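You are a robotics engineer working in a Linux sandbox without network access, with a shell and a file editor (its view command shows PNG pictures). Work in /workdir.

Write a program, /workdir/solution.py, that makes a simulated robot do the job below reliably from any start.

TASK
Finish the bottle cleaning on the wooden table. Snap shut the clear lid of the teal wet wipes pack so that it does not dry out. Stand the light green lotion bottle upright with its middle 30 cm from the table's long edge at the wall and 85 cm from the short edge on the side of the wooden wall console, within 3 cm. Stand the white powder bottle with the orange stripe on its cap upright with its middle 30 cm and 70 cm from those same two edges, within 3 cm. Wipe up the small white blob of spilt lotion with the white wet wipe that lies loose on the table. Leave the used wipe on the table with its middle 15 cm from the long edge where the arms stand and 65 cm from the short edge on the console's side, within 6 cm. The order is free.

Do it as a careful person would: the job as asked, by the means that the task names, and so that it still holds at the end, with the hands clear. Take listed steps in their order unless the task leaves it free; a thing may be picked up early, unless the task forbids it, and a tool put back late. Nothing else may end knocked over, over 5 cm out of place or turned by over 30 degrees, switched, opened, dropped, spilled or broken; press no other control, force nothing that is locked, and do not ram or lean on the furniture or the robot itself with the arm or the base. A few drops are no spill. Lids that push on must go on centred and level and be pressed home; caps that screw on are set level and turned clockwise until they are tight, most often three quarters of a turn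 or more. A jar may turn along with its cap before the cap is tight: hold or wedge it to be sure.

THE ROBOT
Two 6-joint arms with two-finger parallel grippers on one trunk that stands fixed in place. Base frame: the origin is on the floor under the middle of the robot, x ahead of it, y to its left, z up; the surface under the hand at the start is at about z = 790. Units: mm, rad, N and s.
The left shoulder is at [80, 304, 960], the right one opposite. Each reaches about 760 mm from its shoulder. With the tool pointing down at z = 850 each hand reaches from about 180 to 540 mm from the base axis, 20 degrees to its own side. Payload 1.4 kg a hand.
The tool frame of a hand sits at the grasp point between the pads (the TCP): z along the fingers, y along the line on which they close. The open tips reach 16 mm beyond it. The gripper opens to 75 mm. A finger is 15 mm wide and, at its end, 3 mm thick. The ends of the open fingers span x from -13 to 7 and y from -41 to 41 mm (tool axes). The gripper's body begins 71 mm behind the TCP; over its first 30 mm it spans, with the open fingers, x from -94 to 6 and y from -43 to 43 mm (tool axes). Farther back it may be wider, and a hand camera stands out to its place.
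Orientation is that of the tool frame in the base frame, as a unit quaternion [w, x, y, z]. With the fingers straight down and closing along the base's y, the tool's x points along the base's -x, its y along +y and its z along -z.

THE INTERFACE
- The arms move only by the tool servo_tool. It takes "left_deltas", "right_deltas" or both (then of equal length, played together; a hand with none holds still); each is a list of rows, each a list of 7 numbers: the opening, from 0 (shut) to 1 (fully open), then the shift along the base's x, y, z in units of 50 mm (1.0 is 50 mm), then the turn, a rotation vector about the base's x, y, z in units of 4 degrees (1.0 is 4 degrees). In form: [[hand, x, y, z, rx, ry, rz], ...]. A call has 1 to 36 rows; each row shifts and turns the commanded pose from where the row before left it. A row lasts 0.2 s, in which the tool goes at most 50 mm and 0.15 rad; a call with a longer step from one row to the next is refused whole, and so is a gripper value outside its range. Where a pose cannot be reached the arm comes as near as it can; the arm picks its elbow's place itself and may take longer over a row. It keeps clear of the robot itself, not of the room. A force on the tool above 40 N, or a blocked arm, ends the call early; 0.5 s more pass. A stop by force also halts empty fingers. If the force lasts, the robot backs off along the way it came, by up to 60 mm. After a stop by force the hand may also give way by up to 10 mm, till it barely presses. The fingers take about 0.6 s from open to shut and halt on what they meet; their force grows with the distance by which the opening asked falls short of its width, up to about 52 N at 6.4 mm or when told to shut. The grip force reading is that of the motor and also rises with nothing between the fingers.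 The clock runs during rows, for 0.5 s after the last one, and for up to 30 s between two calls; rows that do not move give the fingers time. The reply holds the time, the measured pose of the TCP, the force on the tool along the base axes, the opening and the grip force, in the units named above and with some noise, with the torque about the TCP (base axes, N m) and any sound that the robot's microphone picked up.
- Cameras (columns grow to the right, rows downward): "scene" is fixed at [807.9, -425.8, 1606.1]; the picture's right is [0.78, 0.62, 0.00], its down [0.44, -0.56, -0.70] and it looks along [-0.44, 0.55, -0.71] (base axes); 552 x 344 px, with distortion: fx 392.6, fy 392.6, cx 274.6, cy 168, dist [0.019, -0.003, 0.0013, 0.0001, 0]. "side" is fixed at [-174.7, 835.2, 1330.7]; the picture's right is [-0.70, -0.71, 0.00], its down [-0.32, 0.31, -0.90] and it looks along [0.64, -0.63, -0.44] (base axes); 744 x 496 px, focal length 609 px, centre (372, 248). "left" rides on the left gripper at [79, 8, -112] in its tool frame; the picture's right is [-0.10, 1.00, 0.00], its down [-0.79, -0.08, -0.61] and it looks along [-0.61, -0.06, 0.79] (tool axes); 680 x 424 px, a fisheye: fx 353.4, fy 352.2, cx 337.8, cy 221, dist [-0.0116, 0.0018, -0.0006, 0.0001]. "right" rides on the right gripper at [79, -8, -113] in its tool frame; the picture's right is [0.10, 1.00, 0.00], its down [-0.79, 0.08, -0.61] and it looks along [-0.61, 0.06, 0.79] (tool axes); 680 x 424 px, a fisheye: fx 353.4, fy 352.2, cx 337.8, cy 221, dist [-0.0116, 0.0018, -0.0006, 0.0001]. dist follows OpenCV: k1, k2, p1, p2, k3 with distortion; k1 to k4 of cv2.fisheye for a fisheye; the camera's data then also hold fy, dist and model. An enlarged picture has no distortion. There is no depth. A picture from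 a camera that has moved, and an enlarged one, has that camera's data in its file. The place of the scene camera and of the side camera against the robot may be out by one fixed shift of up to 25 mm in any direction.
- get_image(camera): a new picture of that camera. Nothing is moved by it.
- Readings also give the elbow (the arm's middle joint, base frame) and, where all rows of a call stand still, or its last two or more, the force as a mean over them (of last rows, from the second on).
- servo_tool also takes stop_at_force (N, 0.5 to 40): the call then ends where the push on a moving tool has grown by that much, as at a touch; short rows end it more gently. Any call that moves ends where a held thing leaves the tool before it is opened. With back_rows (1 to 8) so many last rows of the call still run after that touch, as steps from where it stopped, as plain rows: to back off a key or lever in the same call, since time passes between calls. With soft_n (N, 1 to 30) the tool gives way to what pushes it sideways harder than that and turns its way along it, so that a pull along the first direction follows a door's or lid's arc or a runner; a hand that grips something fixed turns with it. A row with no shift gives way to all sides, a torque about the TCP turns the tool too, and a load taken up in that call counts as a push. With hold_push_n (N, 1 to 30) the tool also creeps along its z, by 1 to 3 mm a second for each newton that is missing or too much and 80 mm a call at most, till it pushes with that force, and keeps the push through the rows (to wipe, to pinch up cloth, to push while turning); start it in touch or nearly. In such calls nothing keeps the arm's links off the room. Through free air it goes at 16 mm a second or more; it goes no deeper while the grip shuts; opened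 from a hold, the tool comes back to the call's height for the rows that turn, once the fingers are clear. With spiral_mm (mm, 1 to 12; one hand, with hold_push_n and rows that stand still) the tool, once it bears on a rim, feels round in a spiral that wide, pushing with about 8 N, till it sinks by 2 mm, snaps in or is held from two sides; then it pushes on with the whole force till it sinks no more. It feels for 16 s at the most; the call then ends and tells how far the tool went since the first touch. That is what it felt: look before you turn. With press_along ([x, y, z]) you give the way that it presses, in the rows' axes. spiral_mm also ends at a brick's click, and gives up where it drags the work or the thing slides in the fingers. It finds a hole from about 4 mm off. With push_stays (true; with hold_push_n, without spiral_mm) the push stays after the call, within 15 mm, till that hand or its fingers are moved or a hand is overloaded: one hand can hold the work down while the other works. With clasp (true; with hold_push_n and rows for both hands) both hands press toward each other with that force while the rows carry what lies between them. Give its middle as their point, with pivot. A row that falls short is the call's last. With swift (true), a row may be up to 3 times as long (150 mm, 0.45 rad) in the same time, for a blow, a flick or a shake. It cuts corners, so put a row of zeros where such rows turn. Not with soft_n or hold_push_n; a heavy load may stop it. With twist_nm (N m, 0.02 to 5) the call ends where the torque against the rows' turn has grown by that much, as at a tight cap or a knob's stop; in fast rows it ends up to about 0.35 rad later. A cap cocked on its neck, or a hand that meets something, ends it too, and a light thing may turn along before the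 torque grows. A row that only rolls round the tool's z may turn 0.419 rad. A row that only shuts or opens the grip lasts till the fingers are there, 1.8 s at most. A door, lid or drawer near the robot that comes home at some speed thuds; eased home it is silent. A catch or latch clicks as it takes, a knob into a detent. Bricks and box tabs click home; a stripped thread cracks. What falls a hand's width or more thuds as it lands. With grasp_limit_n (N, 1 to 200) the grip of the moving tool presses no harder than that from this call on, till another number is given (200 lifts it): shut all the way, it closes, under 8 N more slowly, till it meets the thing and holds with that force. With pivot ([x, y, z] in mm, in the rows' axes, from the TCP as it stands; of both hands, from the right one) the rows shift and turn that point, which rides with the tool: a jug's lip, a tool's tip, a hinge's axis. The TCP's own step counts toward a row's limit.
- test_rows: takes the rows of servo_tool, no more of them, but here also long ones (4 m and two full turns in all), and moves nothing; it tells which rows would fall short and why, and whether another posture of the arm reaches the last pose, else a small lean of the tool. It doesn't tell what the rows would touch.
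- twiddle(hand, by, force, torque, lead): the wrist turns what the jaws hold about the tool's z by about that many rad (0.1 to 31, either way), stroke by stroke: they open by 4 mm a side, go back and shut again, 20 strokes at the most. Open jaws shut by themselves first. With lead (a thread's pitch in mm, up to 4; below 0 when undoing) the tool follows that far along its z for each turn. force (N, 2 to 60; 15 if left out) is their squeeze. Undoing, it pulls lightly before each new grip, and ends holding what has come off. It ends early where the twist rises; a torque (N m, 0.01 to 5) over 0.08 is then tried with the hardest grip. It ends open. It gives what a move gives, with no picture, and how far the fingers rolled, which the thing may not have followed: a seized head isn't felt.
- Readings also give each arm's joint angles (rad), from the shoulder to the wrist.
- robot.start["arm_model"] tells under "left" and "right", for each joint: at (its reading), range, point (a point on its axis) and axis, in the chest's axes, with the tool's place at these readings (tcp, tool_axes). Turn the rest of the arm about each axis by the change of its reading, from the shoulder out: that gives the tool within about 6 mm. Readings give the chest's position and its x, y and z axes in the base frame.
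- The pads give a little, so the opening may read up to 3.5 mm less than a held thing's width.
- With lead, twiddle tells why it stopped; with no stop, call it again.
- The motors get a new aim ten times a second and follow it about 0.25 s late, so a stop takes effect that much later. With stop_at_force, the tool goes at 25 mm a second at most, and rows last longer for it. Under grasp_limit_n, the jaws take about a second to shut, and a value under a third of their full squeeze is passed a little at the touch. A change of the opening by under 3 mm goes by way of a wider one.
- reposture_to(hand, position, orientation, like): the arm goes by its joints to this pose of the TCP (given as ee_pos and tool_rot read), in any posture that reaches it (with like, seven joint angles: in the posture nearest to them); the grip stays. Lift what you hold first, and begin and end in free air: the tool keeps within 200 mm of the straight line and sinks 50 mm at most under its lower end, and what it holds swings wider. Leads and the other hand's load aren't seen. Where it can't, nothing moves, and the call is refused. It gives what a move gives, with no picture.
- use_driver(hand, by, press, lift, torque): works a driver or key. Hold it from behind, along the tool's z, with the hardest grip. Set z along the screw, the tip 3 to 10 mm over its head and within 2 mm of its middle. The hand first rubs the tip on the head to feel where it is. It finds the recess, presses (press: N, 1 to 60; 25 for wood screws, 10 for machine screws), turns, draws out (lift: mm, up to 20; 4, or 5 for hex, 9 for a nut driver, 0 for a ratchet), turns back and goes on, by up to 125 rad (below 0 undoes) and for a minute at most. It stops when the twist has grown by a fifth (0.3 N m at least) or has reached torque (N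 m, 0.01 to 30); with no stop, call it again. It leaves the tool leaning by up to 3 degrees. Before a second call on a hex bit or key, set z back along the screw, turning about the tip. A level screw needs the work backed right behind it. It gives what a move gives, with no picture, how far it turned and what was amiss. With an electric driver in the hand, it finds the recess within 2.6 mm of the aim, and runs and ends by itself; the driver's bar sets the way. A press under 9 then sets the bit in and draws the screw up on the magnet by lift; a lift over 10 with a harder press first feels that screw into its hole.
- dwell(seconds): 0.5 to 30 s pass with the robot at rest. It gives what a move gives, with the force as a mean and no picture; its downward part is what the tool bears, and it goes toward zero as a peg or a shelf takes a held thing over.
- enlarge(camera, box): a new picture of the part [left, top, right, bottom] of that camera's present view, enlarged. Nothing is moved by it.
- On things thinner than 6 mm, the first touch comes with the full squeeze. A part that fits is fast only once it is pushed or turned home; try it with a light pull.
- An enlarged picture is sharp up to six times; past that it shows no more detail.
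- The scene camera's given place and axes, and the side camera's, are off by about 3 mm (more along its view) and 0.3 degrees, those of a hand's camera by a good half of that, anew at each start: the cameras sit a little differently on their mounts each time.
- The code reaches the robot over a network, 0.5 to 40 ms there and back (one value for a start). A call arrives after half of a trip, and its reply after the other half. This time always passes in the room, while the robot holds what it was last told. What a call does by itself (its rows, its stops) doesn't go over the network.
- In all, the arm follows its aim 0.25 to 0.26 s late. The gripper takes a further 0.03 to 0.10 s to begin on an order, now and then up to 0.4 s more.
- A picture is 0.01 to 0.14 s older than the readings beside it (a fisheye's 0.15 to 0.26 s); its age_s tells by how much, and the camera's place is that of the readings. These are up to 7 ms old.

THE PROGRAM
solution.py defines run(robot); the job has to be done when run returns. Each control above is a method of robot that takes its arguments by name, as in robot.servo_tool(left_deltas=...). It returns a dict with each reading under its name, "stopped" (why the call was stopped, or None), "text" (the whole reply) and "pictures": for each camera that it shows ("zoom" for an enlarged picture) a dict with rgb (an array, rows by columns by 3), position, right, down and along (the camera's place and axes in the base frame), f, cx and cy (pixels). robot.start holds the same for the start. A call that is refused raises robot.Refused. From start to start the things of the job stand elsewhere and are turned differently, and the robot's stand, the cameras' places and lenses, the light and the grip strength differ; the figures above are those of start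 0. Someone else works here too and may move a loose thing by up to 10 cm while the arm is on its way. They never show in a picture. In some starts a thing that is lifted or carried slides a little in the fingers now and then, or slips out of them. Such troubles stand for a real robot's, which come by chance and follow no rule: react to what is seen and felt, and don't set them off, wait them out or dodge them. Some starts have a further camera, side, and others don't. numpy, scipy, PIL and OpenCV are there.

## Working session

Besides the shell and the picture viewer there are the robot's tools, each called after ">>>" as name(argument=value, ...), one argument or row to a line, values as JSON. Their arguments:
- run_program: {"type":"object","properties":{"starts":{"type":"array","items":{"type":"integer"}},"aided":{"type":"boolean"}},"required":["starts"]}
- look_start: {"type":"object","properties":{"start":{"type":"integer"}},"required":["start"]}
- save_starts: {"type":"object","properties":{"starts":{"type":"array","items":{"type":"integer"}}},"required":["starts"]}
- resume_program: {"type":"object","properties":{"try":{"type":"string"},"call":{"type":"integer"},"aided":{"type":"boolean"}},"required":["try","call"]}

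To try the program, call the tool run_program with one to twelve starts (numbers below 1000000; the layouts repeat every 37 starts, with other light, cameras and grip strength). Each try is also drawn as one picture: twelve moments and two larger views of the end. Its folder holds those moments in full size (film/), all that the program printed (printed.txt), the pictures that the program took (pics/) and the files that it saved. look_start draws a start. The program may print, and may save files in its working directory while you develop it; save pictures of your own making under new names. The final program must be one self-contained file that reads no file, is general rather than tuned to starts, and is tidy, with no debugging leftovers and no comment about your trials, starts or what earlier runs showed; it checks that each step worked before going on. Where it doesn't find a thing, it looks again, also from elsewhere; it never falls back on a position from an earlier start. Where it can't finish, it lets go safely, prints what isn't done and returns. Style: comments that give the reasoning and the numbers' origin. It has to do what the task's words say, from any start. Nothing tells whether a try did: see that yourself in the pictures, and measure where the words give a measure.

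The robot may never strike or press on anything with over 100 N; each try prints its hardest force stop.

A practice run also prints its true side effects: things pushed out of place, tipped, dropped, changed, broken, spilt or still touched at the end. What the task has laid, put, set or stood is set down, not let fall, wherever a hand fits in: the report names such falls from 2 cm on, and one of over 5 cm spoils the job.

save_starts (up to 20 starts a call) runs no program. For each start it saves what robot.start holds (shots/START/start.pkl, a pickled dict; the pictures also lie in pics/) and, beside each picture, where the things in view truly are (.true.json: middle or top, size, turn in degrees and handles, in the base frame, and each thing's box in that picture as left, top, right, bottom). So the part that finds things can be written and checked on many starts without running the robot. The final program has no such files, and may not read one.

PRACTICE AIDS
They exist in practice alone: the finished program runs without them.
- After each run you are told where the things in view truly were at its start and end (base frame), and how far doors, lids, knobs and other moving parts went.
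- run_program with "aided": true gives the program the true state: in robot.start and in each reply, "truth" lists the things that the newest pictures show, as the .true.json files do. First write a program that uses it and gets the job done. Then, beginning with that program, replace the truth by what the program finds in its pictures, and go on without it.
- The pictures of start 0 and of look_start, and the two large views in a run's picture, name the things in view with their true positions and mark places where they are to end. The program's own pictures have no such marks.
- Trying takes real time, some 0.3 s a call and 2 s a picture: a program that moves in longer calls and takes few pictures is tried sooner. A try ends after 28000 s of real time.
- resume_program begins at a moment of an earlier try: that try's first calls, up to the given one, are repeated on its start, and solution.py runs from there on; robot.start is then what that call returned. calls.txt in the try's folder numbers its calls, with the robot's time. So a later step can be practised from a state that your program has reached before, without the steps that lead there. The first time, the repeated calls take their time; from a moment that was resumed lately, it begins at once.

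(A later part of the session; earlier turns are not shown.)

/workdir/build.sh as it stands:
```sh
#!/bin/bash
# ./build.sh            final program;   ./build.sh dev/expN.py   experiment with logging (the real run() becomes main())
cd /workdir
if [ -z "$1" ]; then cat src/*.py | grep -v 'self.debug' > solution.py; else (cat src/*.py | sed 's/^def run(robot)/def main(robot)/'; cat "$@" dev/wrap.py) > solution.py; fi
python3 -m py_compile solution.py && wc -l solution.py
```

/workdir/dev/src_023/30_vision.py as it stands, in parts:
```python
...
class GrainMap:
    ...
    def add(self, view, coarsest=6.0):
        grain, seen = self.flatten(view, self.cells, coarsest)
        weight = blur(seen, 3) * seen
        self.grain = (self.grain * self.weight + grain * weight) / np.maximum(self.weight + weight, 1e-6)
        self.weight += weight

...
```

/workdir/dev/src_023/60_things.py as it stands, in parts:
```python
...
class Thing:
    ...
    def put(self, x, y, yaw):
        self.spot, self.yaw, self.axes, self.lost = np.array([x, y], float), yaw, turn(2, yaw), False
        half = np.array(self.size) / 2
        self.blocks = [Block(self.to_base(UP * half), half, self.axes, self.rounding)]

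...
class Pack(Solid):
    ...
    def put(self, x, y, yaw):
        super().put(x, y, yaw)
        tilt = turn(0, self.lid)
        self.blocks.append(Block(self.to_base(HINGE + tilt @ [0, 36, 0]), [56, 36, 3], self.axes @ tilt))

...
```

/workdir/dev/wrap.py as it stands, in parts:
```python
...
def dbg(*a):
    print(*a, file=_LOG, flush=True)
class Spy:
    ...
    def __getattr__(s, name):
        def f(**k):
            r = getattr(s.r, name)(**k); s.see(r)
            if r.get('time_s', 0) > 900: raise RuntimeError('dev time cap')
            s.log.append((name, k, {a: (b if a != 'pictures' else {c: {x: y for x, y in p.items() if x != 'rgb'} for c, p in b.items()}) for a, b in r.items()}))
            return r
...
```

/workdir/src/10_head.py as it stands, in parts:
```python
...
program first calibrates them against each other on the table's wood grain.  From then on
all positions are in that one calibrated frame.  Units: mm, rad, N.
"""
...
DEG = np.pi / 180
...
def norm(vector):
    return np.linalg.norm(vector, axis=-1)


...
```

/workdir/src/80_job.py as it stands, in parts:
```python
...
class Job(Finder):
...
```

View /workdir/dev/m0.png

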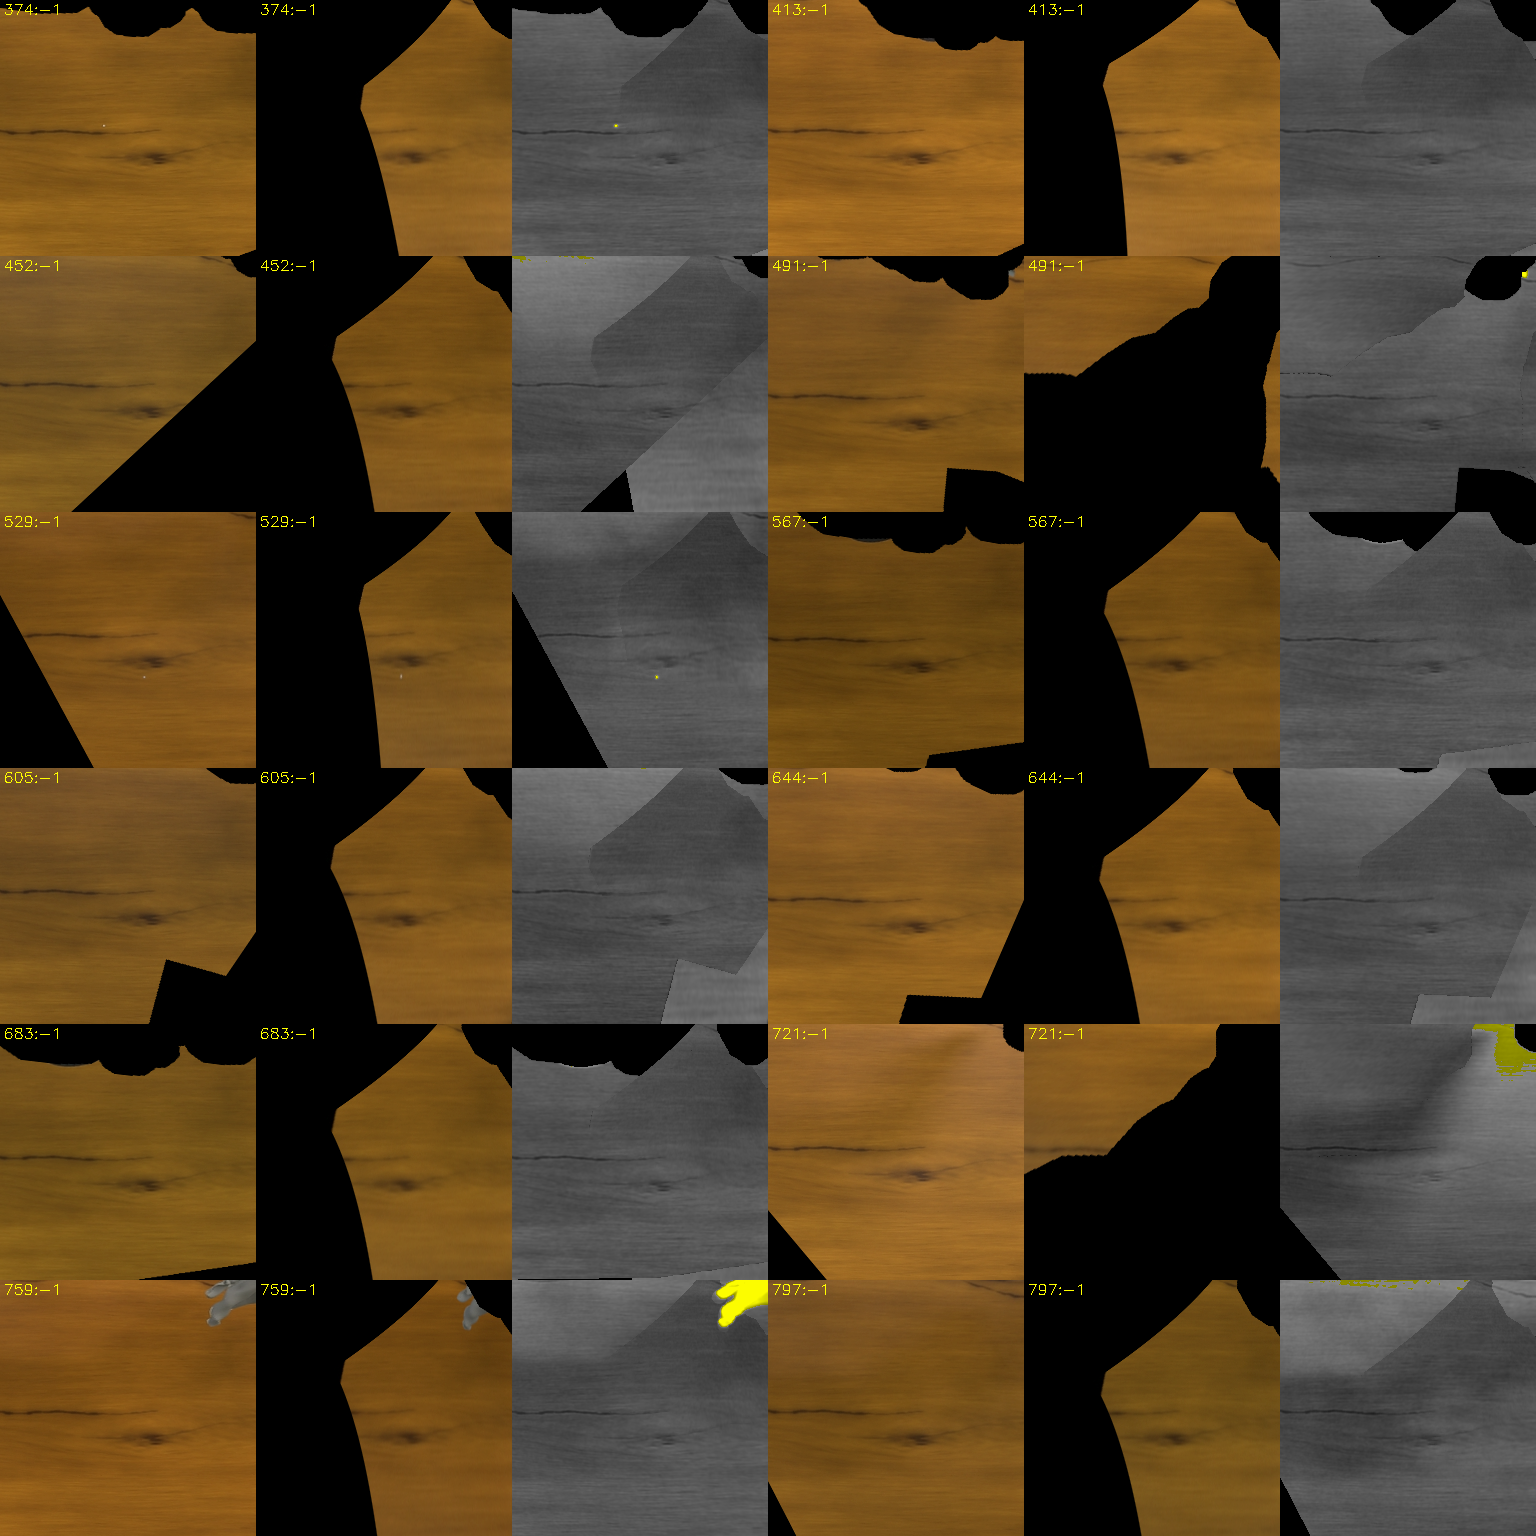

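```bash
cd /workdir; for d in runs/023_*; do echo == $d; grep -E 'gripped|carried' $d/dev.txt | cut -c1-120; grep -E 'holds' $d/dev.txt | awk '{printf "%s ", $6}'; echo; done; grep -h 'out of reach' runs/023_*/dev.txt | cut -c1-300
```

```text
== runs/023_start374
[105 173s] gripped left powder bottle pitch 30 in hand [26.  -1.  25.3] skew -7 tilt 0 foot 0.0 w 39.6
[110 181s] carried left powder bottle pitch 30 in hand [28.7 -6.  23.2] skew -7 tilt 0 foot 23.0 w 39.6
[141 234s] gripped left lotion bottle pitch 30 in hand [12.2 -0.7 29.7] skew -5 tilt 0 foot 0.0 w 37.4
[146 244s] carried left lotion bottle pitch 30 in hand [13.1 -5.8 28.6] skew -5 tilt 1 foot 26.0 w 37.4
2.2 2.2 2.2 2.2 2.2 
== runs/023_start413
[98 169s] gripped left lotion bottle pitch 25 in hand [16.8 -2.9 20.3] skew -4 tilt 0 foot 0.0 w 37.4
[105 184s] carried left lotion bottle pitch 25 in hand [19.5 -2.7 17.6] skew -5 tilt 0 foot 21.0 w 37.4
[138 229s] gripped left powder bottle pitch 20 in hand [32.8 -2.4  5.9] skew -4 tilt 1 foot 0.0 w 38.8
[144 241s] carried left powder bottle pitch 20 in hand [34.9  0.2  3.5] skew -4 tilt 0 foot 22.0 w 38.8
2.4 2.4 2.4 2.4 2.4 2.4 2.4 
== runs/023_start452
[102 179s] gripped left powder bottle pitch 31 in hand [30.3  1.6 16.6] skew -6 tilt 1 foot 0.0 w 39.4
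[108 191s] carried left powder bottle pitch 30 in hand [30.3 -0.6 18.1] skew -7 tilt 1 foot 22.0 w 39.4
[136 240s] gripped left lotion bottle pitch 30 in hand [11.9  1.2 32.7] skew -1 tilt 0 foot 0.0 w 35.8
[141 250s] carried left lotion bottle pitch 30 in hand [11.4  2.6 34.3] skew -1 tilt 0 foot 24.0 w 35.8
2.1 2.1 2.1 2.1 2.6 2.6 2.1 2.2 2.2 
== runs/023_start491
[94 162s] gripped left powder bottle pitch 35 in hand [31.6 13.8 18.5] skew 6 tilt 1 foot 0.0 w 39.3
[102 175s] carried left powder bottle pitch 35 in hand [37.8 -4.2 11.7] skew 4 tilt 1 foot 23.0 w 39.0
[128 221s] gripped left lotion bottle pitch 30 in hand [17.7 15.8 22.8] skew 4 tilt 0 foot 0.0 w 37.1
[133 232s] carried left lotion bottle pitch 30 in hand [26.5 -3.  12.9] skew 5 tilt 1 foot 23.0 w 37.1
2.4 2.4 2.4 2.4 2.4 2.4 2.4 
== runs/023_start529
[97 167s] gripped left lotion bottle pitch 30 in hand [ 14.1 -16.   26.1] skew 4 tilt 0 foot 0.0 w 37.4
[104 181s] carried left lotion bottle pitch 30 in hand [  9.6 -11.7  33.2] skew 3 tilt 0 foot 28.0 w 37.4
[122 213s] gripped left powder bottle pitch 25 in hand [ 30.3 -13.7  11.2] skew 5 tilt 1 foot 0.0 w 38.7
[127 224s] carried left powder bottle pitch 25 in hand [41.2 -5.2 28.2] skew 1 tilt 1 foot 9.0 w 39.0
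5.5 2.3 2.3 2.3 2.3 2.3 2.3 2.3 2.3 
== runs/023_start567
[107 177s] gripped left powder bottle pitch 30 in hand [30.3 -2.4 13.5] skew 1 tilt 0 foot 0.0 w 38.5
[112 187s] carried left powder bottle pitch 30 in hand [29.  -1.5 17.6] skew 1 tilt 1 foot 27.0 w 38.5
[138 228s] gripped left lotion bottle pitch 25 in hand [14.5  1.3 21.1] skew -2 tilt 0 foot 0.0 w 37.1
[146 242s] carried left lotion bottle pitch 25 in hand [17.7 -4.  20.7] skew -3 tilt 1 foot 18.0 w 37.1
2.3 2.3 2.3 2.3 2.3 
== runs/023_start605
[108 173s] gripped left powder bottle pitch 30 in hand [31.9  7.7 17.7] skew -5 tilt 0 foot 0.0 w 39.2
[113 182s] carried left powder bottle pitch 30 in hand [29.1 -0.5 22. ] skew -5 tilt 0 foot 24.0 w 39.2
[134 223s] gripped left lotion bottle pitch 30 in hand [13.2  4.9 34.3] skew -3 tilt 1 foot 0.0 w 36.1
[139 233s] carried left lotion bottle pitch 30 in hand [11.3  2.  37.4] skew -3 tilt 1 foot 23.0 w 36.1
2.4 2.1 2.5 2.3 2.3 2.3 2.3 
== runs/023_start644
[103 167s] gripped left powder bottle pitch 30 in hand [29.   4.6 17.4] skew 4 tilt 0 foot 0.0 w 39.0
[109 178s] carried left powder bottle pitch 30 in hand [32.7 -0.9 14.6] skew 4 tilt 0 foot 25.0 w 39.0
[135 227s] gripped left lotion bottle pitch 25 in hand [16.5 -2.7 14.1] skew -3 tilt 0 foot 0.0 w 37.1
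[144 242s] carried left lotion bottle pitch 25 in hand [17.8  2.4 14. ] skew -3 tilt 1 foot 23.0 w 37.1
2.3 2.3 2.3 2.3 2.3 2.2 2.3 2.2 2.2 
== runs/023_start683
[102 165s] gripped left powder bottle pitch 25 in hand [33.4  7.1 11.1] skew 4 tilt 1 foot 0.0 w 38.6
[107 176s] carried left powder bottle pitch 25 in hand [38.7 -1.5  4.8] skew 3 tilt 1 foot 23.0 w 38.6
[135 219s] gripped left lotion bottle pitch 30 in hand [16.2  9.2 26.2] skew 5 tilt 1 foot 0.0 w 37.5
[142 232s] carried left lotion bottle pitch 30 in hand [20.5  3.3 18.8] skew 5 tilt 1 foot 22.0 w 37.5
2.9 2.9 2.9 2.9 2.9 2.9 2.9 2.9 2.9 
== runs/023_start721
[101 171s] gripped left powder bottle pitch 25 in hand [34.2 -8.9 11.8] skew 5 tilt 1 foot 0.0 w 39.4
[109 184s] carried left powder bottle pitch 25 in hand [32.4 -0.2 22.1] skew 5 tilt 1 foot 19.0 w 39.4
[138 226s] gripped left lotion bottle pitch 30 in hand [15.2 -8.6 25.7] skew 4 tilt 0 foot 0.0 w 36.9
[146 241s] carried left lotion bottle pitch 30 in hand [12.3 -3.  33.8] skew 4 tilt 1 foot 20.0 w 36.9
2.0 2.0 2.0 2.3 2.3 2.3 2.3 
== runs/023_start759
[106 174s] gripped left lotion bottle pitch 30 in hand [17.2 -2.1 25.2] skew 4 tilt 0 foot 0.0 w 37.6
[115 190s] carried left lotion bottle pitch 30 in hand [18.5 -5.3 26. ] skew 4 tilt 0 foot 22.0 w 37.6
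[136 225s] gripped left powder bottle pitch 35 in hand [29.5 -0.1 22.3] skew 7 tilt 0 foot 0.0 w 39.4
[144 238s] carried left powder bottle pitch 35 in hand [37.4 -3.4 28.7] skew 5 tilt 1 foot 15.0 w 39.4
5.7 5.7 5.8 5.7 5.9 6.0 5.7 5.9 5.9 
== runs/023_start797
[101 173s] gripped left lotion bottle pitch 30 in hand [14.  -3.3 27. ] skew -2 tilt 1 foot 0.0 w 37.1
[107 184s] carried left lotion bottle pitch 30 in hand [17.4 -0.8 22.1] skew -2 tilt 1 foot 24.0 w 37.1
[124 212s] gripped left powder bottle pitch 30 in hand [27.9 -4.2 17.6] skew -6 tilt 0 foot 0.0 w 39.3
[129 222s] carried left powder bottle pitch 30 in hand [29.9  0.2 15.9] skew -7 tilt 0 foot 26.0 w 39.3
2.3 2.3 2.3 2.3 2.3 2.3 2.3 2.3 2.3 2.3 2.3 2.3 2.3 
[130 229s]    > left hand out of reach, approached as far as the arm can: row 1 (row 1: the arm can't take that pose from this posture; short by 0.0 mm and 0.087 rad)
[149 246s]    > left hand out of reach, approached as far as the arm can: row 1 (row 1: the arm can't take that pose from this posture; short by 0.0 mm and 0.052 rad)
```

```bash
cd /workdir; cat runs/023_start759/dev.txt | cut -c1-170; grep -h -E 'still' runs/023_*/dev.txt | cut -c1-120 | head -60
```

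```text
[64 81s] survey 16 goals [array([698.2, 255.9]), array([699.3, 105.9]), array([352.6,  53.5])] [600.0, 150.0, 790.0] lid 165
     lotion bottle [343.2 425.5] 88 False true [344.0, 422.0, 877.0] yaw -90.0 tilt 0
     powder bottle [462.3 362.8] 88 False true [462.0, 360.0, 863.0] yaw -90.0 tilt 0
     wipes pack [ 448.3 -405.6] -7 False true [447.0, -408.0, 812.0] yaw -7.0 tilt 0
     wet wipe [ 331.4 -157.8] -171 False true [324.0, -166.0, 794.0] yaw None tilt None
     spilt lotion [522.2 -99.5] 110 False 
    blocks [(862, 102, 35, 40, 240), (867, 222, 40, 40, 240), (887, 507, 20, 35, 120), (907, 237, 10, 15, 240), (907, 487, 10, 15, 80)]
[73 119s] still wipes pack [ 448.3 -405.6] -7 true [447.0, -408.0, 812.0] yaw -7.0 tilt 0
[82 136s]    > heard: click
[86 139s] found wipes pack [ 452.  -406.4] -7 true [447.0, -408.0, 812.0] yaw -7.0 tilt 0 goal None lid 0 clicks 1
[92 155s] still lotion bottle [343.2 425.5] 88 true [344.0, 422.0, 877.0] yaw -90.0 tilt 0
[101 164s] still lotion bottle [343.2 425.5] 88 true [344.0, 422.0, 877.0] yaw -90.0 tilt 0
[106 174s] gripped left lotion bottle pitch 30 in hand [17.2 -2.1 25.2] skew 4 tilt 0 foot 0.0 w 37.6
[115 190s] carried left lotion bottle pitch 30 in hand [18.5 -5.3 26. ] skew 4 tilt 0 foot 22.0 w 37.6
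[122 200s] found lotion bottle [700.9 254.8] 25 true [700.0, 250.0, 877.0] yaw -160.0 tilt 0 goal [698.2 255.9] 
[130 215s] still powder bottle [462.3 362.8] 88 true [462.0, 360.0, 863.0] yaw -90.0 tilt 0
[136 225s] gripped left powder bottle pitch 35 in hand [29.5 -0.1 22.3] skew 7 tilt 0 foot 0.0 w 39.4
[144 238s] carried left powder bottle pitch 35 in hand [37.4 -3.4 28.7] skew 5 tilt 1 foot 15.0 w 39.4
[154 253s] found powder bottle [706.9 112.3] 5 true [705.0, 108.0, 863.0] yaw -174.0 tilt 0 goal [699.3 105.9] 
[163 264s] still wet wipe [ 331.4 -157.8] -171 true [324.0, -166.0, 794.0] yaw None tilt None
[174 291s] holds True right 5.7 [533.0, -90.0, 828.0]
[186 326s] holds True right 5.7 [366.0, 40.0, 829.0]
[189 327s] spill False [  9.6 -19.2] [8, 442] 0.0
[194 335s] holds True right 5.8 [491.0, -115.0, 834.0]
[207 371s] holds True right 5.7 [362.0, 34.0, 828.0]
[210 372s] spill False [29.4 37.4] [343] 0.0
[215 381s] holds True right 5.9 [562.0, -37.0, 829.0]
[228 416s] holds True right 6.0 [360.0, 42.0, 829.0]
[231 417s] spill False [-13.6   3.6] [39] 0.0
[236 425s] holds True right 5.7 [465.0, -100.0, 831.0]
[246 460s] holds True right 5.9 [361.0, 32.0, 830.0]
[249 461s] spill True [-13.6   3.6] [] 0.0
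[253 466s] holds True right 5.9 [360.0, 32.0, 828.0]
[259 473s] found wet wipe [358.8  36.8] 130 true [358.0, 30.0, 796.0] yaw None tilt None goal [352.6  53.5] 
[71 119s] still wipes pack [ 448.8 -351.9] -7 true [447.0, -358.0, 812.0] yaw -7.0 tilt 0
[89 156s] still powder bottle [569.6 179.8] 89 true [570.0, 173.0, 863.0] yaw -90.0 tilt 0
[98 163s] still powder bottle [569.6 179.8] 89 true [570.0, 173.0, 863.0] yaw -90.0 tilt 0
[126 219s] still lotion bottle [416.4 180.9] 86 true [417.0, 176.0, 877.0] yaw -90.0 tilt 0
[134 225s] still lotion bottle [416.4 180.9] 86 true [417.0, 176.0, 877.0] yaw -90.0 tilt 0
[160 264s] still wet wipe [ 330.6 -104.4] -169 true [324.0, -116.0, 794.0] yaw None tilt None
[68 116s] still wipes pack [ 494.9 -406. ] -7 true [497.0, -408.0, 812.0] yaw -7.0 tilt 0
[84 150s] still lotion bottle [433.8 196.3] 89 true [432.0, 195.0, 877.0] yaw -90.0 tilt 0
[91 157s] still lotion bottle [433.8 196.3] 89 true [432.0, 195.0, 877.0] yaw -90.0 tilt 0
[121 211s] still powder bottle [517.  296.5] 90 true [515.0, 295.0, 863.0] yaw -90.0 tilt 0
[130 217s] still powder bottle [517.  296.5] 90 true [515.0, 295.0, 863.0] yaw -90.0 tilt 0
[162 269s] still wet wipe [ 379.7 -157.5] -172 true [374.0, -166.0, 794.0] yaw None tilt None
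[73 122s] still wipes pack [ 442.5 -408.7] -7 true [447.0, -408.0, 812.0] yaw -7.0 tilt 0
[89 164s] still powder bottle [578.7 222. ] 89 true [580.0, 223.0, 863.0] yaw -90.0 tilt 0
[96 170s] still powder bottle [578.7 222. ] 89 true [580.0, 223.0, 863.0] yaw -90.0 tilt 0
[124 223s] still lotion bottle [459.8 241.7] 89 true [460.0, 242.0, 877.0] yaw -90.0 tilt 0
[132 231s] still lotion bottle [459.8 241.7] 89 true [460.0, 242.0, 877.0] yaw -90.0 tilt 0
[159 282s] still wet wipe [ 326.5 -160.4] -170 true [324.0, -166.0, 794.0] yaw None tilt None
[69 116s] still wipes pack [ 457.1 -306.2] -7 true [447.0, -308.0, 812.0] yaw -7.0 tilt 0
[83 148s] still powder bottle [402.9 360.8] 90 true [388.0, 359.0, 863.0] yaw -90.0 tilt 0
[90 154s] still powder bottle [402.9 360.8] 90 true [388.0, 359.0, 863.0] yaw -90.0 tilt 0
[118 204s] still lotion bottle [368.9 466.4] 85 true [353.0, 464.0, 877.0] yaw -90.0 tilt 0
[124 212s] still lotion bottle [368.9 466.4] 85 true [353.0, 464.0, 877.0] yaw -90.0 tilt 0
[150 255s] still wet wipe [341.9 -56.7] -170 true [324.0, -66.0, 794.0] yaw None tilt None
[68 114s] still wipes pack [ 486.5 -355.7] -7 true [497.0, -358.0, 812.0] yaw -7.0 tilt 0
[86 151s] still lotion bottle [297.  473.5] 90 true [311.0, 469.0, 877.0] yaw -90.0 tilt 0
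[92 157s] still lotion bottle [297.  473.5] 90 true [311.0, 469.0, 877.0] yaw -90.0 tilt 0
[117 205s] still powder bottle [421.6 314. ] 91 true [434.0, 311.0, 863.0] yaw -90.0 tilt 0
[149 257s] still wet wipe [ 369.5 -107.1] -170 true [374.0, -116.0, 794.0] yaw None tilt None
[73 120s] still wipes pack [ 440.5 -406.2] -7 true [447.0, -408.0, 812.0] yaw -7.0 tilt 0
[93 161s] still powder bottle [544.6 336.3] 88 true [546.0, 333.0, 863.0] yaw -90.0 tilt 0
[99 165s] still powder bottle [544.6 336.3] 88 true [546.0, 333.0, 863.0] yaw -90.0 tilt 0
[127 216s] still lotion bottle [362.2 241.5] 85 true [364.0, 239.0, 877.0] yaw -90.0 tilt 0
[132 218s] still lotion bottle [362.2 241.5] 85 true [364.0, 239.0, 877.0] yaw -90.0 tilt 0
[166 277s] still wet wipe [ 324.6 -156.5] -168 true [324.0, -166.0, 794.0] yaw None tilt None
[70 118s] still wipes pack [ 435.1 -410.7] -7 true [447.0, -408.0, 812.0] yaw -7.0 tilt 0
[91 155s] still powder bottle [599.9 217.5] 92 true [607.0, 219.0, 863.0] yaw -90.0 tilt 0
[100 162s] still powder bottle [599.9 217.5] 92 true [607.0, 219.0, 863.0] yaw -90.0 tilt 0
[130 215s] still lotion bottle [456.5 253.1] 89 true [464.0, 253.0, 877.0] yaw -90.0 tilt 0
[154 254s] still wet wipe [ 320.1 -160.6] -171 true [324.0, -166.0, 794.0] yaw None tilt None
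[72 119s] still wipes pack [ 445.7 -410.4] -7 true [447.0, -408.0, 812.0] yaw -7.0 tilt 0
[97 158s] still powder bottle [477.5 352.8] 89 true [473.0, 354.0, 863.0] yaw -90.0 tilt 0
[125 215s] still lotion bottle [334.5 264.2] 88 true [330.0, 266.0, 877.0] yaw -90.0 tilt 0
[131 219s] still lotion bottle [334.5 264.2] 88 true [330.0, 266.0, 877.0] yaw -90.0 tilt 0
[164 276s] still wet wipe [ 330.7 -160.2] -171 true [324.0, -166.0, 794.0] yaw None tilt None
[72 118s] still wipes pack [ 447.5 -410.7] -7 true [447.0, -408.0, 812.0] yaw -7.0 tilt 0
[90 152s] still powder bottle [463.4 309.7] 90 true [456.0, 312.0, 863.0] yaw -90.0 tilt 0
[96 156s] still powder bottle [463.4 309.7] 90 true [456.0, 312.0, 863.0] yaw -90.0 tilt 0
[123 204s] still lotion bottle [391.7 407.6] 87 true [383.0, 408.0, 877.0] yaw -90.0 tilt 0
[129 208s] still lotion bottle [391.7 407.6] 87 true [383.0, 408.0, 877.0] yaw -90.0 tilt 0
[161 264s] still wet wipe [ 332.7 -160.8] -170 true [324.0, -166.0, 794.0] yaw None tilt None
[69 116s] still wipes pack [ 487.7 -257.1] -7 true [497.0, -258.0, 812.0] yaw -7.0 tilt 0
[89 156s] still powder bottle [560.2 468.5] 94 true [567.0, 465.0, 863.0] yaw -90.0 tilt 0
[95 160s] still powder bottle [560.2 468.5] 94 true [567.0, 465.0, 863.0] yaw -90.0 tilt 0
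[125 208s] still lotion bottle [299.4 458.2] 88 true [308.0, 455.0, 877.0] yaw -90.0 tilt 0
[132 215s] still lotion bottle [299.4 458.2] 88 true [308.0, 455.0, 877.0] yaw -90.0 tilt 0
[159 257s] still wet wipe [371.4  -7.7] -172 true [374.0, -16.0, 794.0] yaw None tilt None
[73 119s] still wipes pack [ 448.3 -405.6] -7 true [447.0, -408.0, 812.0] yaw -7.0 tilt 0
[92 155s] still lotion bottle [343.2 425.5] 88 true [344.0, 422.0, 877.0] yaw -90.0 tilt 0
[101 164s] still lotion bottle [343.2 425.5] 88 true [344.0, 422.0, 877.0] yaw -90.0 tilt 0
```

```bash
cd /workdir; cat > dev/exp11.py <<'E'


_exp10 = experiment
def experiment(robot):
    """the belief is displaced just before each approach, as if the thing had been moved; no rubbing"""
    global MOST_RUBS
    MOST_RUBS = 0
    rng = np.random.default_rng(int(abs(robot.start['pictures']['scene']['position'][0]) * 10))
    done = set()
    def fake(job, thing):
        if thing.name in done or thing.lost: return
        done.add(thing.name)
        for _ in range(200):
            a = rng.uniform(0, 6.3); d = rng.choice([25, 50, 75, 100, 100]); c = thing.spot + d * np.array([np.cos(a), np.sin(a)])
            if c[0] > job.area[0][0] + (150 if thing is job.pack else 60) and all(norm(c - o.spot) > (170 if job.pack in (o, thing) else 90) for o in job.things[:4] if o is not thing): break
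        dbg('FAKE', thing.name, c - thing.spot)
        thing.put(*c, thing.yaw + rng.uniform(-15, 15) * DEG)
    a, b, c, d = Job.shut_lid, Job.stand_bottles, Job.wipe_up, Job.set_down
    def shut_lid(job): fake(job, job.pack); a(job)
    def stand_bottles(job): fake(job, job.bottles[rng.integers(2)]); b(job)
    def wipe_up(job): fake(job, job.wipe); c(job); job.spill.gone = True
    def set_down(job, bottle, *k):
        d(job, bottle, *k)
        other = job.bottles[bottle is job.bottles[0]]
        if not other.placed: fake(job, other)
    Job.shut_lid, Job.stand_bottles, Job.wipe_up, Job.set_down = shut_lid, stand_bottles, wipe_up, set_down
    _exp10(robot)
E
./build.sh dev/exp10.py dev/exp11.py; python3 -c "
for l in (21,22,23,25,28,29,30,33): print(l+37*(l+2),end=' ')"
```

```text
1779 solution.py
872 910 948 1024 1138 1176 1214 1328 
```

>>> run_program(
  starts=[872,910,948,1024,1138,1176,1214,1328],
  aided=true,
)

```text
start 872: the program ran to its end; ended at 334 s after 189 calls; force stops 0; side effects: wipe was laid on the spill, not wiped over it; picture: runs/024_start872/film.png
truly, at the start (base frame, mm): wipes lid middle [489.0, -321.0, 845.0], turned to 163.2 degrees (shut 0.0, open 172.0); lotion bottle middle [322.0, 485.0, 877.0], turned -90.0 degrees; wooden table top [650.0, 300.0, 790.0], turned -90.0 degrees; powder bottle middle [482.0, 491.0, 863.0], turned -90.0 degrees; wet wipe middle [374.0, -16.0, 794.0], its own corners [[313.0, 9.0, 793.0], [433.0, -4.0, 790.0], [438.0, 36.0, 790.0], [328.0, 25.0, 790.0]], 49% lying open; flip lid middle [322.0, 485.0, 969.0], turned to -0.0 degrees (shut 0.0, open 150.0); wet wipes pack middle [497.0, -258.0, 812.0], turned -7.0 degrees; bottle cap middle [482.0, 491.0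, 940.0], turned -90.0 degrees
truly, at the end (base frame, mm): wipes lid middle [497.0, -257.0, 837.0], turned to -0.0 degrees (shut 0.0, open 172.0); lotion bottle middle [743.0, 400.0, 877.0], turned 180.0 degrees; wooden table top [650.0, 300.0, 790.0], turned -90.0 degrees; powder bottle middle [748.0, 252.0, 863.0], turned 176.0 degrees; wet wipe middle [406.0, 214.0, 796.0], its own corners [[368.0, 253.0, 790.0], [447.0, 213.0, 791.0], [453.0, 197.0, 790.0], [372.0, 243.0, 790.0]], 30% lying open; wet wipes pack middle [497.0, -258.0, 812.0], turned -7.0 degrees
truly, parts that move: wipes lid turns from 0 (shut) to 172 (open) degrees: 163.2 at the start, -0 to 163.2 on the way, -0 at the end; flip lid turns from 0 (shut) to 150 (open) degrees: -0 at the start, -0 to -0 on the way, -0 at the end
Done.

start 910: the program ran to its end; ended at 349 s after 203 calls; force stops 0; side effects: none; picture: runs/024_start910/film.png
truly, at the start (base frame, mm): wipes lid middle [489.0, -421.0, 845.0], turned to 163.2 degrees (shut 0.0, open 172.0); lotion bottle middle [335.0, 177.0, 877.0], turned -90.0 degrees; wooden table top [650.0, 200.0, 790.0], turned -90.0 degrees; powder bottle middle [559.0, 146.0, 863.0], turned -90.0 degrees; wet wipe middle [374.0, -116.0, 794.0], its own corners [[313.0, -91.0, 793.0], [433.0, -104.0, 790.0], [438.0, -64.0, 790.0], [328.0, -75.0, 790.0]], 49% lying open; flip lid middle [335.0, 177.0, 969.0], turned to -0.0 degrees (shut 0.0, open 150.0); bottle cap middle [559.0, 146.0, 940.0], turned -90.0 degrees; wet wipes pack middle [497.0, -358.0, 812.0], turned -7.0 degrees
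truly, at the end (base frame, mm): wipes lid middle [497.0, -357.0, 837.0], turned to -0.0 degrees (shut 0.0, open 172.0); lotion bottle middle [753.0, 299.0, 877.0], turned -13.0 degrees; wooden table top [650.0, 200.0, 790.0], turned -90.0 degrees; powder bottle middle [746.0, 151.0, 863.0], turned -17.0 degrees; wet wipe middle [395.0, 94.0, 796.0], its own corners [[422.0, 108.0, 790.0], [431.0, 91.0, 794.0], [434.0, 137.0, 791.0], [397.0, 120.0, 790.0]], 28% lying open; wet wipes pack middle [497.0, -358.0, 812.0], turned -7.0 degrees
truly, parts that move: wipes lid turns from 0 (shut) to 172 (open) degrees: 163.2 at the start, -0 to 163.2 on the way, -0 at the end; flip lid turns from 0 (shut) to 150 (open) degrees: -0 at the start, -0 to -0 on the way, -0 at the end
Done.

start 948: the program ran to its end; ended at 366 s after 211 calls; force stops 0; side effects: wipe was laid on the spill, not wiped over it; picture: runs/024_start948/film.png
truly, at the start (base frame, mm): wipes lid middle [439.0, -471.0, 845.0], turned to 163.2 degrees (shut 0.0, open 172.0); lotion bottle middle [294.0, 173.0, 877.0], turned -90.0 degrees; wooden table top [600.0, 150.0, 790.0], turned -90.0 degrees; powder bottle middle [475.0, 91.0, 863.0], turned -90.0 degrees; wet wipe middle [324.0, -166.0, 794.0], its own corners [[263.0, -141.0, 793.0], [383.0, -154.0, 790.0], [388.0, -114.0, 790.0], [278.0, -125.0, 790.0]], 49% lying open; flip lid middle [294.0, 173.0, 969.0], turned to -0.0 degrees (shut 0.0, open 150.0); bottle cap middle [475.0, 91.0, 940.0], turned -90.0 degrees; wet wipes pack middle [447.0, -408.0, 812.0], turned -7.0 degrees
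truly, at the end (base frame, mm): wipes lid middle [447.0, -407.0, 837.0], turned to -0.0 degrees (shut 0.0, open 172.0); lotion bottle middle [698.0, 250.0, 877.0], turned -7.0 degrees; wooden table top [600.0, 150.0, 790.0], turned -90.0 degrees; powder bottle middle [696.0, 98.0, 863.0], turned -21.0 degrees; wet wipe middle [347.0, 46.0, 797.0], its own corners [[291.0, 19.0, 794.0], [381.0, 90.0, 795.0], [351.0, 105.0, 790.0], [300.0, 32.0, 790.0]], 32% lying open; wet wipes pack middle [447.0, -408.0, 812.0], turned -7.0 degrees
truly, parts that move: wipes lid turns from 0 (shut) to 172 (open) degrees: 163.2 at the start, -0 to 163.2 on the way, -0 at the end; flip lid turns from 0 (shut) to 150 (open) degrees: -0 at the start, -0 to -0 on the way, -0 at the end
Done.

start 1024: the program ran to its end; ended at 345 s after 199 calls; force stops 0; side effects: wipe was laid on the spill, not wiped over it; picture: runs/024_start1024/film.png
truly, at the start (base frame, mm): wipes lid middle [489.0, -421.0, 845.0], turned to 163.2 degrees (shut 0.0, open 172.0); lotion bottle middle [437.0, 278.0, 877.0], turned -90.0 degrees; wooden table top [650.0, 200.0, 790.0], turned -90.0 degrees; powder bottle middle [617.0, 138.0, 863.0], turned -90.0 degrees; wet wipe middle [374.0, -116.0, 794.0], its own corners [[313.0, -91.0, 793.0], [433.0, -104.0, 790.0], [438.0, -64.0, 790.0], [328.0, -75.0, 790.0]], 49% lying open; flip lid middle [437.0, 278.0, 969.0], turned to -0.0 degrees (shut 0.0, open 150.0); wet wipes pack middle [497.0, -358.0, 812.0], turned -7.0 degrees; bottle cap middle [617.0, 138.0, 940.0], turned -90.0 degrees
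truly, at the end (base frame, mm): wipes lid middle [497.0, -357.0, 837.0], turned to -0.0 degrees (shut 0.0, open 172.0); lotion bottle middle [752.0, 298.0, 877.0], turned -5.0 degrees; wooden table top [650.0, 200.0, 790.0], turned -90.0 degrees; powder bottle middle [745.0, 150.0, 863.0], turned -4.0 degrees; wet wipe middle [402.0, 92.0, 797.0], its own corners [[362.0, 83.0, 790.0], [436.0, 129.0, 790.0], [436.0, 142.0, 790.0], [357.0, 85.0, 790.0]], 34% lying open; wet wipes pack middle [497.0, -358.0, 812.0], turned -7.0 degrees
truly, parts that move: wipes lid turns from 0 (shut) to 172 (open) degrees: 163.2 at the start, -0 to 163.2 on the way, -0 at the end; flip lid turns from 0 (shut) to 150 (open) degrees: -0 at the start, -0 to -0 on the way, -0 at the end
Done.

start 1138: the program ran to its end; ended at 343 s after 195 calls; force stops 0; side effects: wipe was laid on the spill, not wiped over it; picture: runs/024_start1138/film.png
truly, at the start (base frame, mm): wipes lid middle [439.0, -471.0, 845.0], turned to 163.2 degrees (shut 0.0, open 172.0); lotion bottle middle [338.0, 8.0, 877.0], turned -90.0 degrees; wooden table top [600.0, 150.0, 790.0], turned -90.0 degrees; powder bottle middle [560.0, 43.0, 863.0], turned -90.0 degrees; wet wipe middle [324.0, -166.0, 794.0], its own corners [[263.0, -141.0, 793.0], [383.0, -154.0, 790.0], [388.0, -114.0, 790.0], [278.0, -125.0, 790.0]], 49% lying open; flip lid middle [338.0, 8.0, 969.0], turned to -0.0 degrees (shut 0.0, open 150.0); bottle cap middle [560.0, 43.0, 940.0], turned -90.0 degrees; wet wipes pack middle [447.0, -408.0, 812.0], turned -7.0 degrees
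truly, at the end (base frame, mm): wipes lid middle [447.0, -407.0, 837.0], turned to -0.0 degrees (shut 0.0, open 172.0); lotion bottle middle [700.0, 250.0, 877.0], turned -7.0 degrees; wooden table top [600.0, 150.0, 790.0], turned -90.0 degrees; powder bottle middle [697.0, 102.0, 863.0], turned -17.0 degrees; wet wipe middle [351.0, 51.0, 796.0], its own corners [[312.0, 49.0, 790.0], [386.0, 87.0, 790.0], [375.0, 107.0, 790.0], [306.0, 54.0, 790.0]], 36% lying open; wet wipes pack middle [447.0, -408.0, 812.0], turned -7.0 degrees
truly, parts that move: wipes lid turns from 0 (shut) to 172 (open) degrees: 163.2 at the start, -0 to 163.2 on the way, -0 at the end; flip lid turns from 0 (shut) to 150 (open) degrees: -0 at the start, -0 to -0 on the way, -0 at the end
Done.

start 1176: the program ran to its end; ended at 331 s after 183 calls; force stops 0; side effects: none; picture: runs/024_start1176/film.png
truly, at the start (base frame, mm): wipes lid middle [439.0, -471.0, 845.0], turned to 163.2 degrees (shut 0.0, open 172.0); lotion bottle middle [310.0, 165.0, 877.0], turned -90.0 degrees; wooden table top [600.0, 150.0, 790.0], turned -90.0 degrees; powder bottle middle [395.0, 161.0, 863.0], turned -90.0 degrees; wet wipe middle [324.0, -166.0, 794.0], its own corners [[263.0, -141.0, 793.0], [383.0, -154.0, 790.0], [388.0, -114.0, 790.0], [278.0, -125.0, 790.0]], 49% lying open; flip lid middle [310.0, 165.0, 969.0], turned to -0.0 degrees (shut 0.0, open 150.0); bottle cap middle [395.0, 161.0, 940.0], turned -90.0 degrees; wet wipes pack middle [447.0, -408.0, 812.0], turned -7.0 degrees
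truly, at the end (base frame, mm): wipes lid middle [447.0, -407.0, 837.0], turned to -0.0 degrees (shut 0.0, open 172.0); lotion bottle middle [699.0, 249.0, 877.0], turned -14.0 degrees; wooden table top [600.0, 150.0, 790.0], turned -90.0 degrees; powder bottle middle [700.0, 98.0, 863.0], turned -24.0 degrees; wet wipe middle [369.0, 31.0, 797.0], its own corners [[354.0, -20.0, 791.0], [380.0, -22.0, 790.0], [375.0, 69.0, 790.0], [339.0, 59.0, 791.0]], 31% lying open; wet wipes pack middle [447.0, -408.0, 812.0], turned -7.0 degrees
truly, parts that move: wipes lid turns from 0 (shut) to 172 (open) degrees: 163.2 at the start, -0 to 163.2 on the way, -0 at the end; flip lid turns from 0 (shut) to 150 (open) degrees: -0 at the start, -0 to -0 on the way, -0 at the end
Done.

start 1214: the program ran to its end; ended at 382 s after 206 calls; force stops 0; side effects: wipe was laid on the spill, not wiped over it; picture: runs/024_start1214/film.png
truly, at the start (base frame, mm): wipes lid middle [439.0, -421.0, 845.0], turned to 163.2 degrees (shut 0.0, open 172.0); lotion bottle middle [280.0, 75.0, 877.0], turned -90.0 degrees; wooden table top [600.0, 200.0, 790.0], turned -90.0 degrees; powder bottle middle [403.0, 168.0, 863.0], turned -90.0 degrees; wet wipe middle [324.0, -116.0, 794.0], its own corners [[263.0, -91.0, 793.0], [383.0, -104.0, 790.0], [388.0, -64.0, 790.0], [278.0, -75.0, 790.0]], 49% lying open; flip lid middle [280.0, 75.0, 969.0], turned to -0.0 degrees (shut 0.0, open 150.0); bottle cap middle [403.0, 168.0, 940.0], turned -90.0 degrees; wet wipes pack middle [447.0, -358.0, 812.0], turned -7.0 degrees
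truly, at the end (base frame, mm): wipes lid middle [447.0, -357.0, 837.0], turned to -0.0 degrees (shut 0.0, open 172.0); lotion bottle middle [700.0, 296.0, 877.0], turned 0.0 degrees; wooden table top [600.0, 200.0, 790.0], turned -90.0 degrees; powder bottle middle [694.0, 149.0, 863.0], turned -10.0 degrees; wet wipe middle [354.0, 94.0, 797.0], its own corners [[319.0, 93.0, 790.0], [373.0, 114.0, 790.0], [354.0, 135.0, 790.0], [304.0, 101.0, 790.0]], 31% lying open; wet wipes pack middle [447.0, -358.0, 812.0], turned -7.0 degrees
truly, parts that move: wipes lid turns from 0 (shut) to 172 (open) degrees: 163.2 at the start, -0 to 163.2 on the way, -0 at the end; flip lid turns from 0 (shut) to 150 (open) degrees: -0 at the start, -0 to -0 on the way, -0 at the end
Done.

start 1328: the program ran to its end; ended at 288 s after 167 calls; force stops 0; side effects: wipe was laid on the spill, not wiped over it; picture: runs/024_start1328/film.png
truly, at the start (base frame, mm): wipes lid middle [439.0, -421.0, 845.0], turned to 163.2 degrees (shut 0.0, open 172.0); lotion bottle middle [363.0, 106.0, 877.0], turned -90.0 degrees; wooden table top [600.0, 200.0, 790.0], turned -90.0 degrees; powder bottle middle [451.0, 153.0, 863.0], turned -90.0 degrees; wet wipe middle [324.0, -116.0, 794.0], its own corners [[263.0, -91.0, 793.0], [383.0, -104.0, 790.0], [388.0, -64.0, 790.0], [278.0, -75.0, 790.0]], 49% lying open; flip lid middle [363.0, 106.0, 969.0], turned to -0.0 degrees (shut 0.0, open 150.0); bottle cap middle [451.0, 153.0, 940.0], turned -90.0 degrees; wet wipes pack middle [447.0, -358.0, 812.0], turned -7.0 degrees
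truly, at the end (base frame, mm): wipes lid middle [447.0, -357.0, 837.0], turned to -0.0 degrees (shut 0.0, open 172.0); lotion bottle middle [698.0, 297.0, 877.0], turned -10.0 degrees; wooden table top [600.0, 200.0, 790.0], turned -90.0 degrees; powder bottle middle [699.0, 150.0, 863.0], turned -13.0 degrees; wet wipe middle [355.0, 93.0, 797.0], its own corners [[307.0, 81.0, 790.0], [380.0, 134.0, 790.0], [358.0, 150.0, 790.0], [309.0, 93.0, 790.0]], 28% lying open; wet wipes pack middle [447.0, -358.0, 812.0], turned -7.0 degrees; flip lid middle [698.0, 297.0, 969.0], turned to -0.0 degrees (shut 0.0, open 150.0)
truly, parts that move: wipes lid turns from 0 (shut) to 172 (open) degrees: 163.2 at the start, -0 to 163.2 on the way, -0 at the end; flip lid turns from 0 (shut) to 150 (open) degrees: -0 at the start, -0 to -0 on the way, -0 at the end
Done.
```

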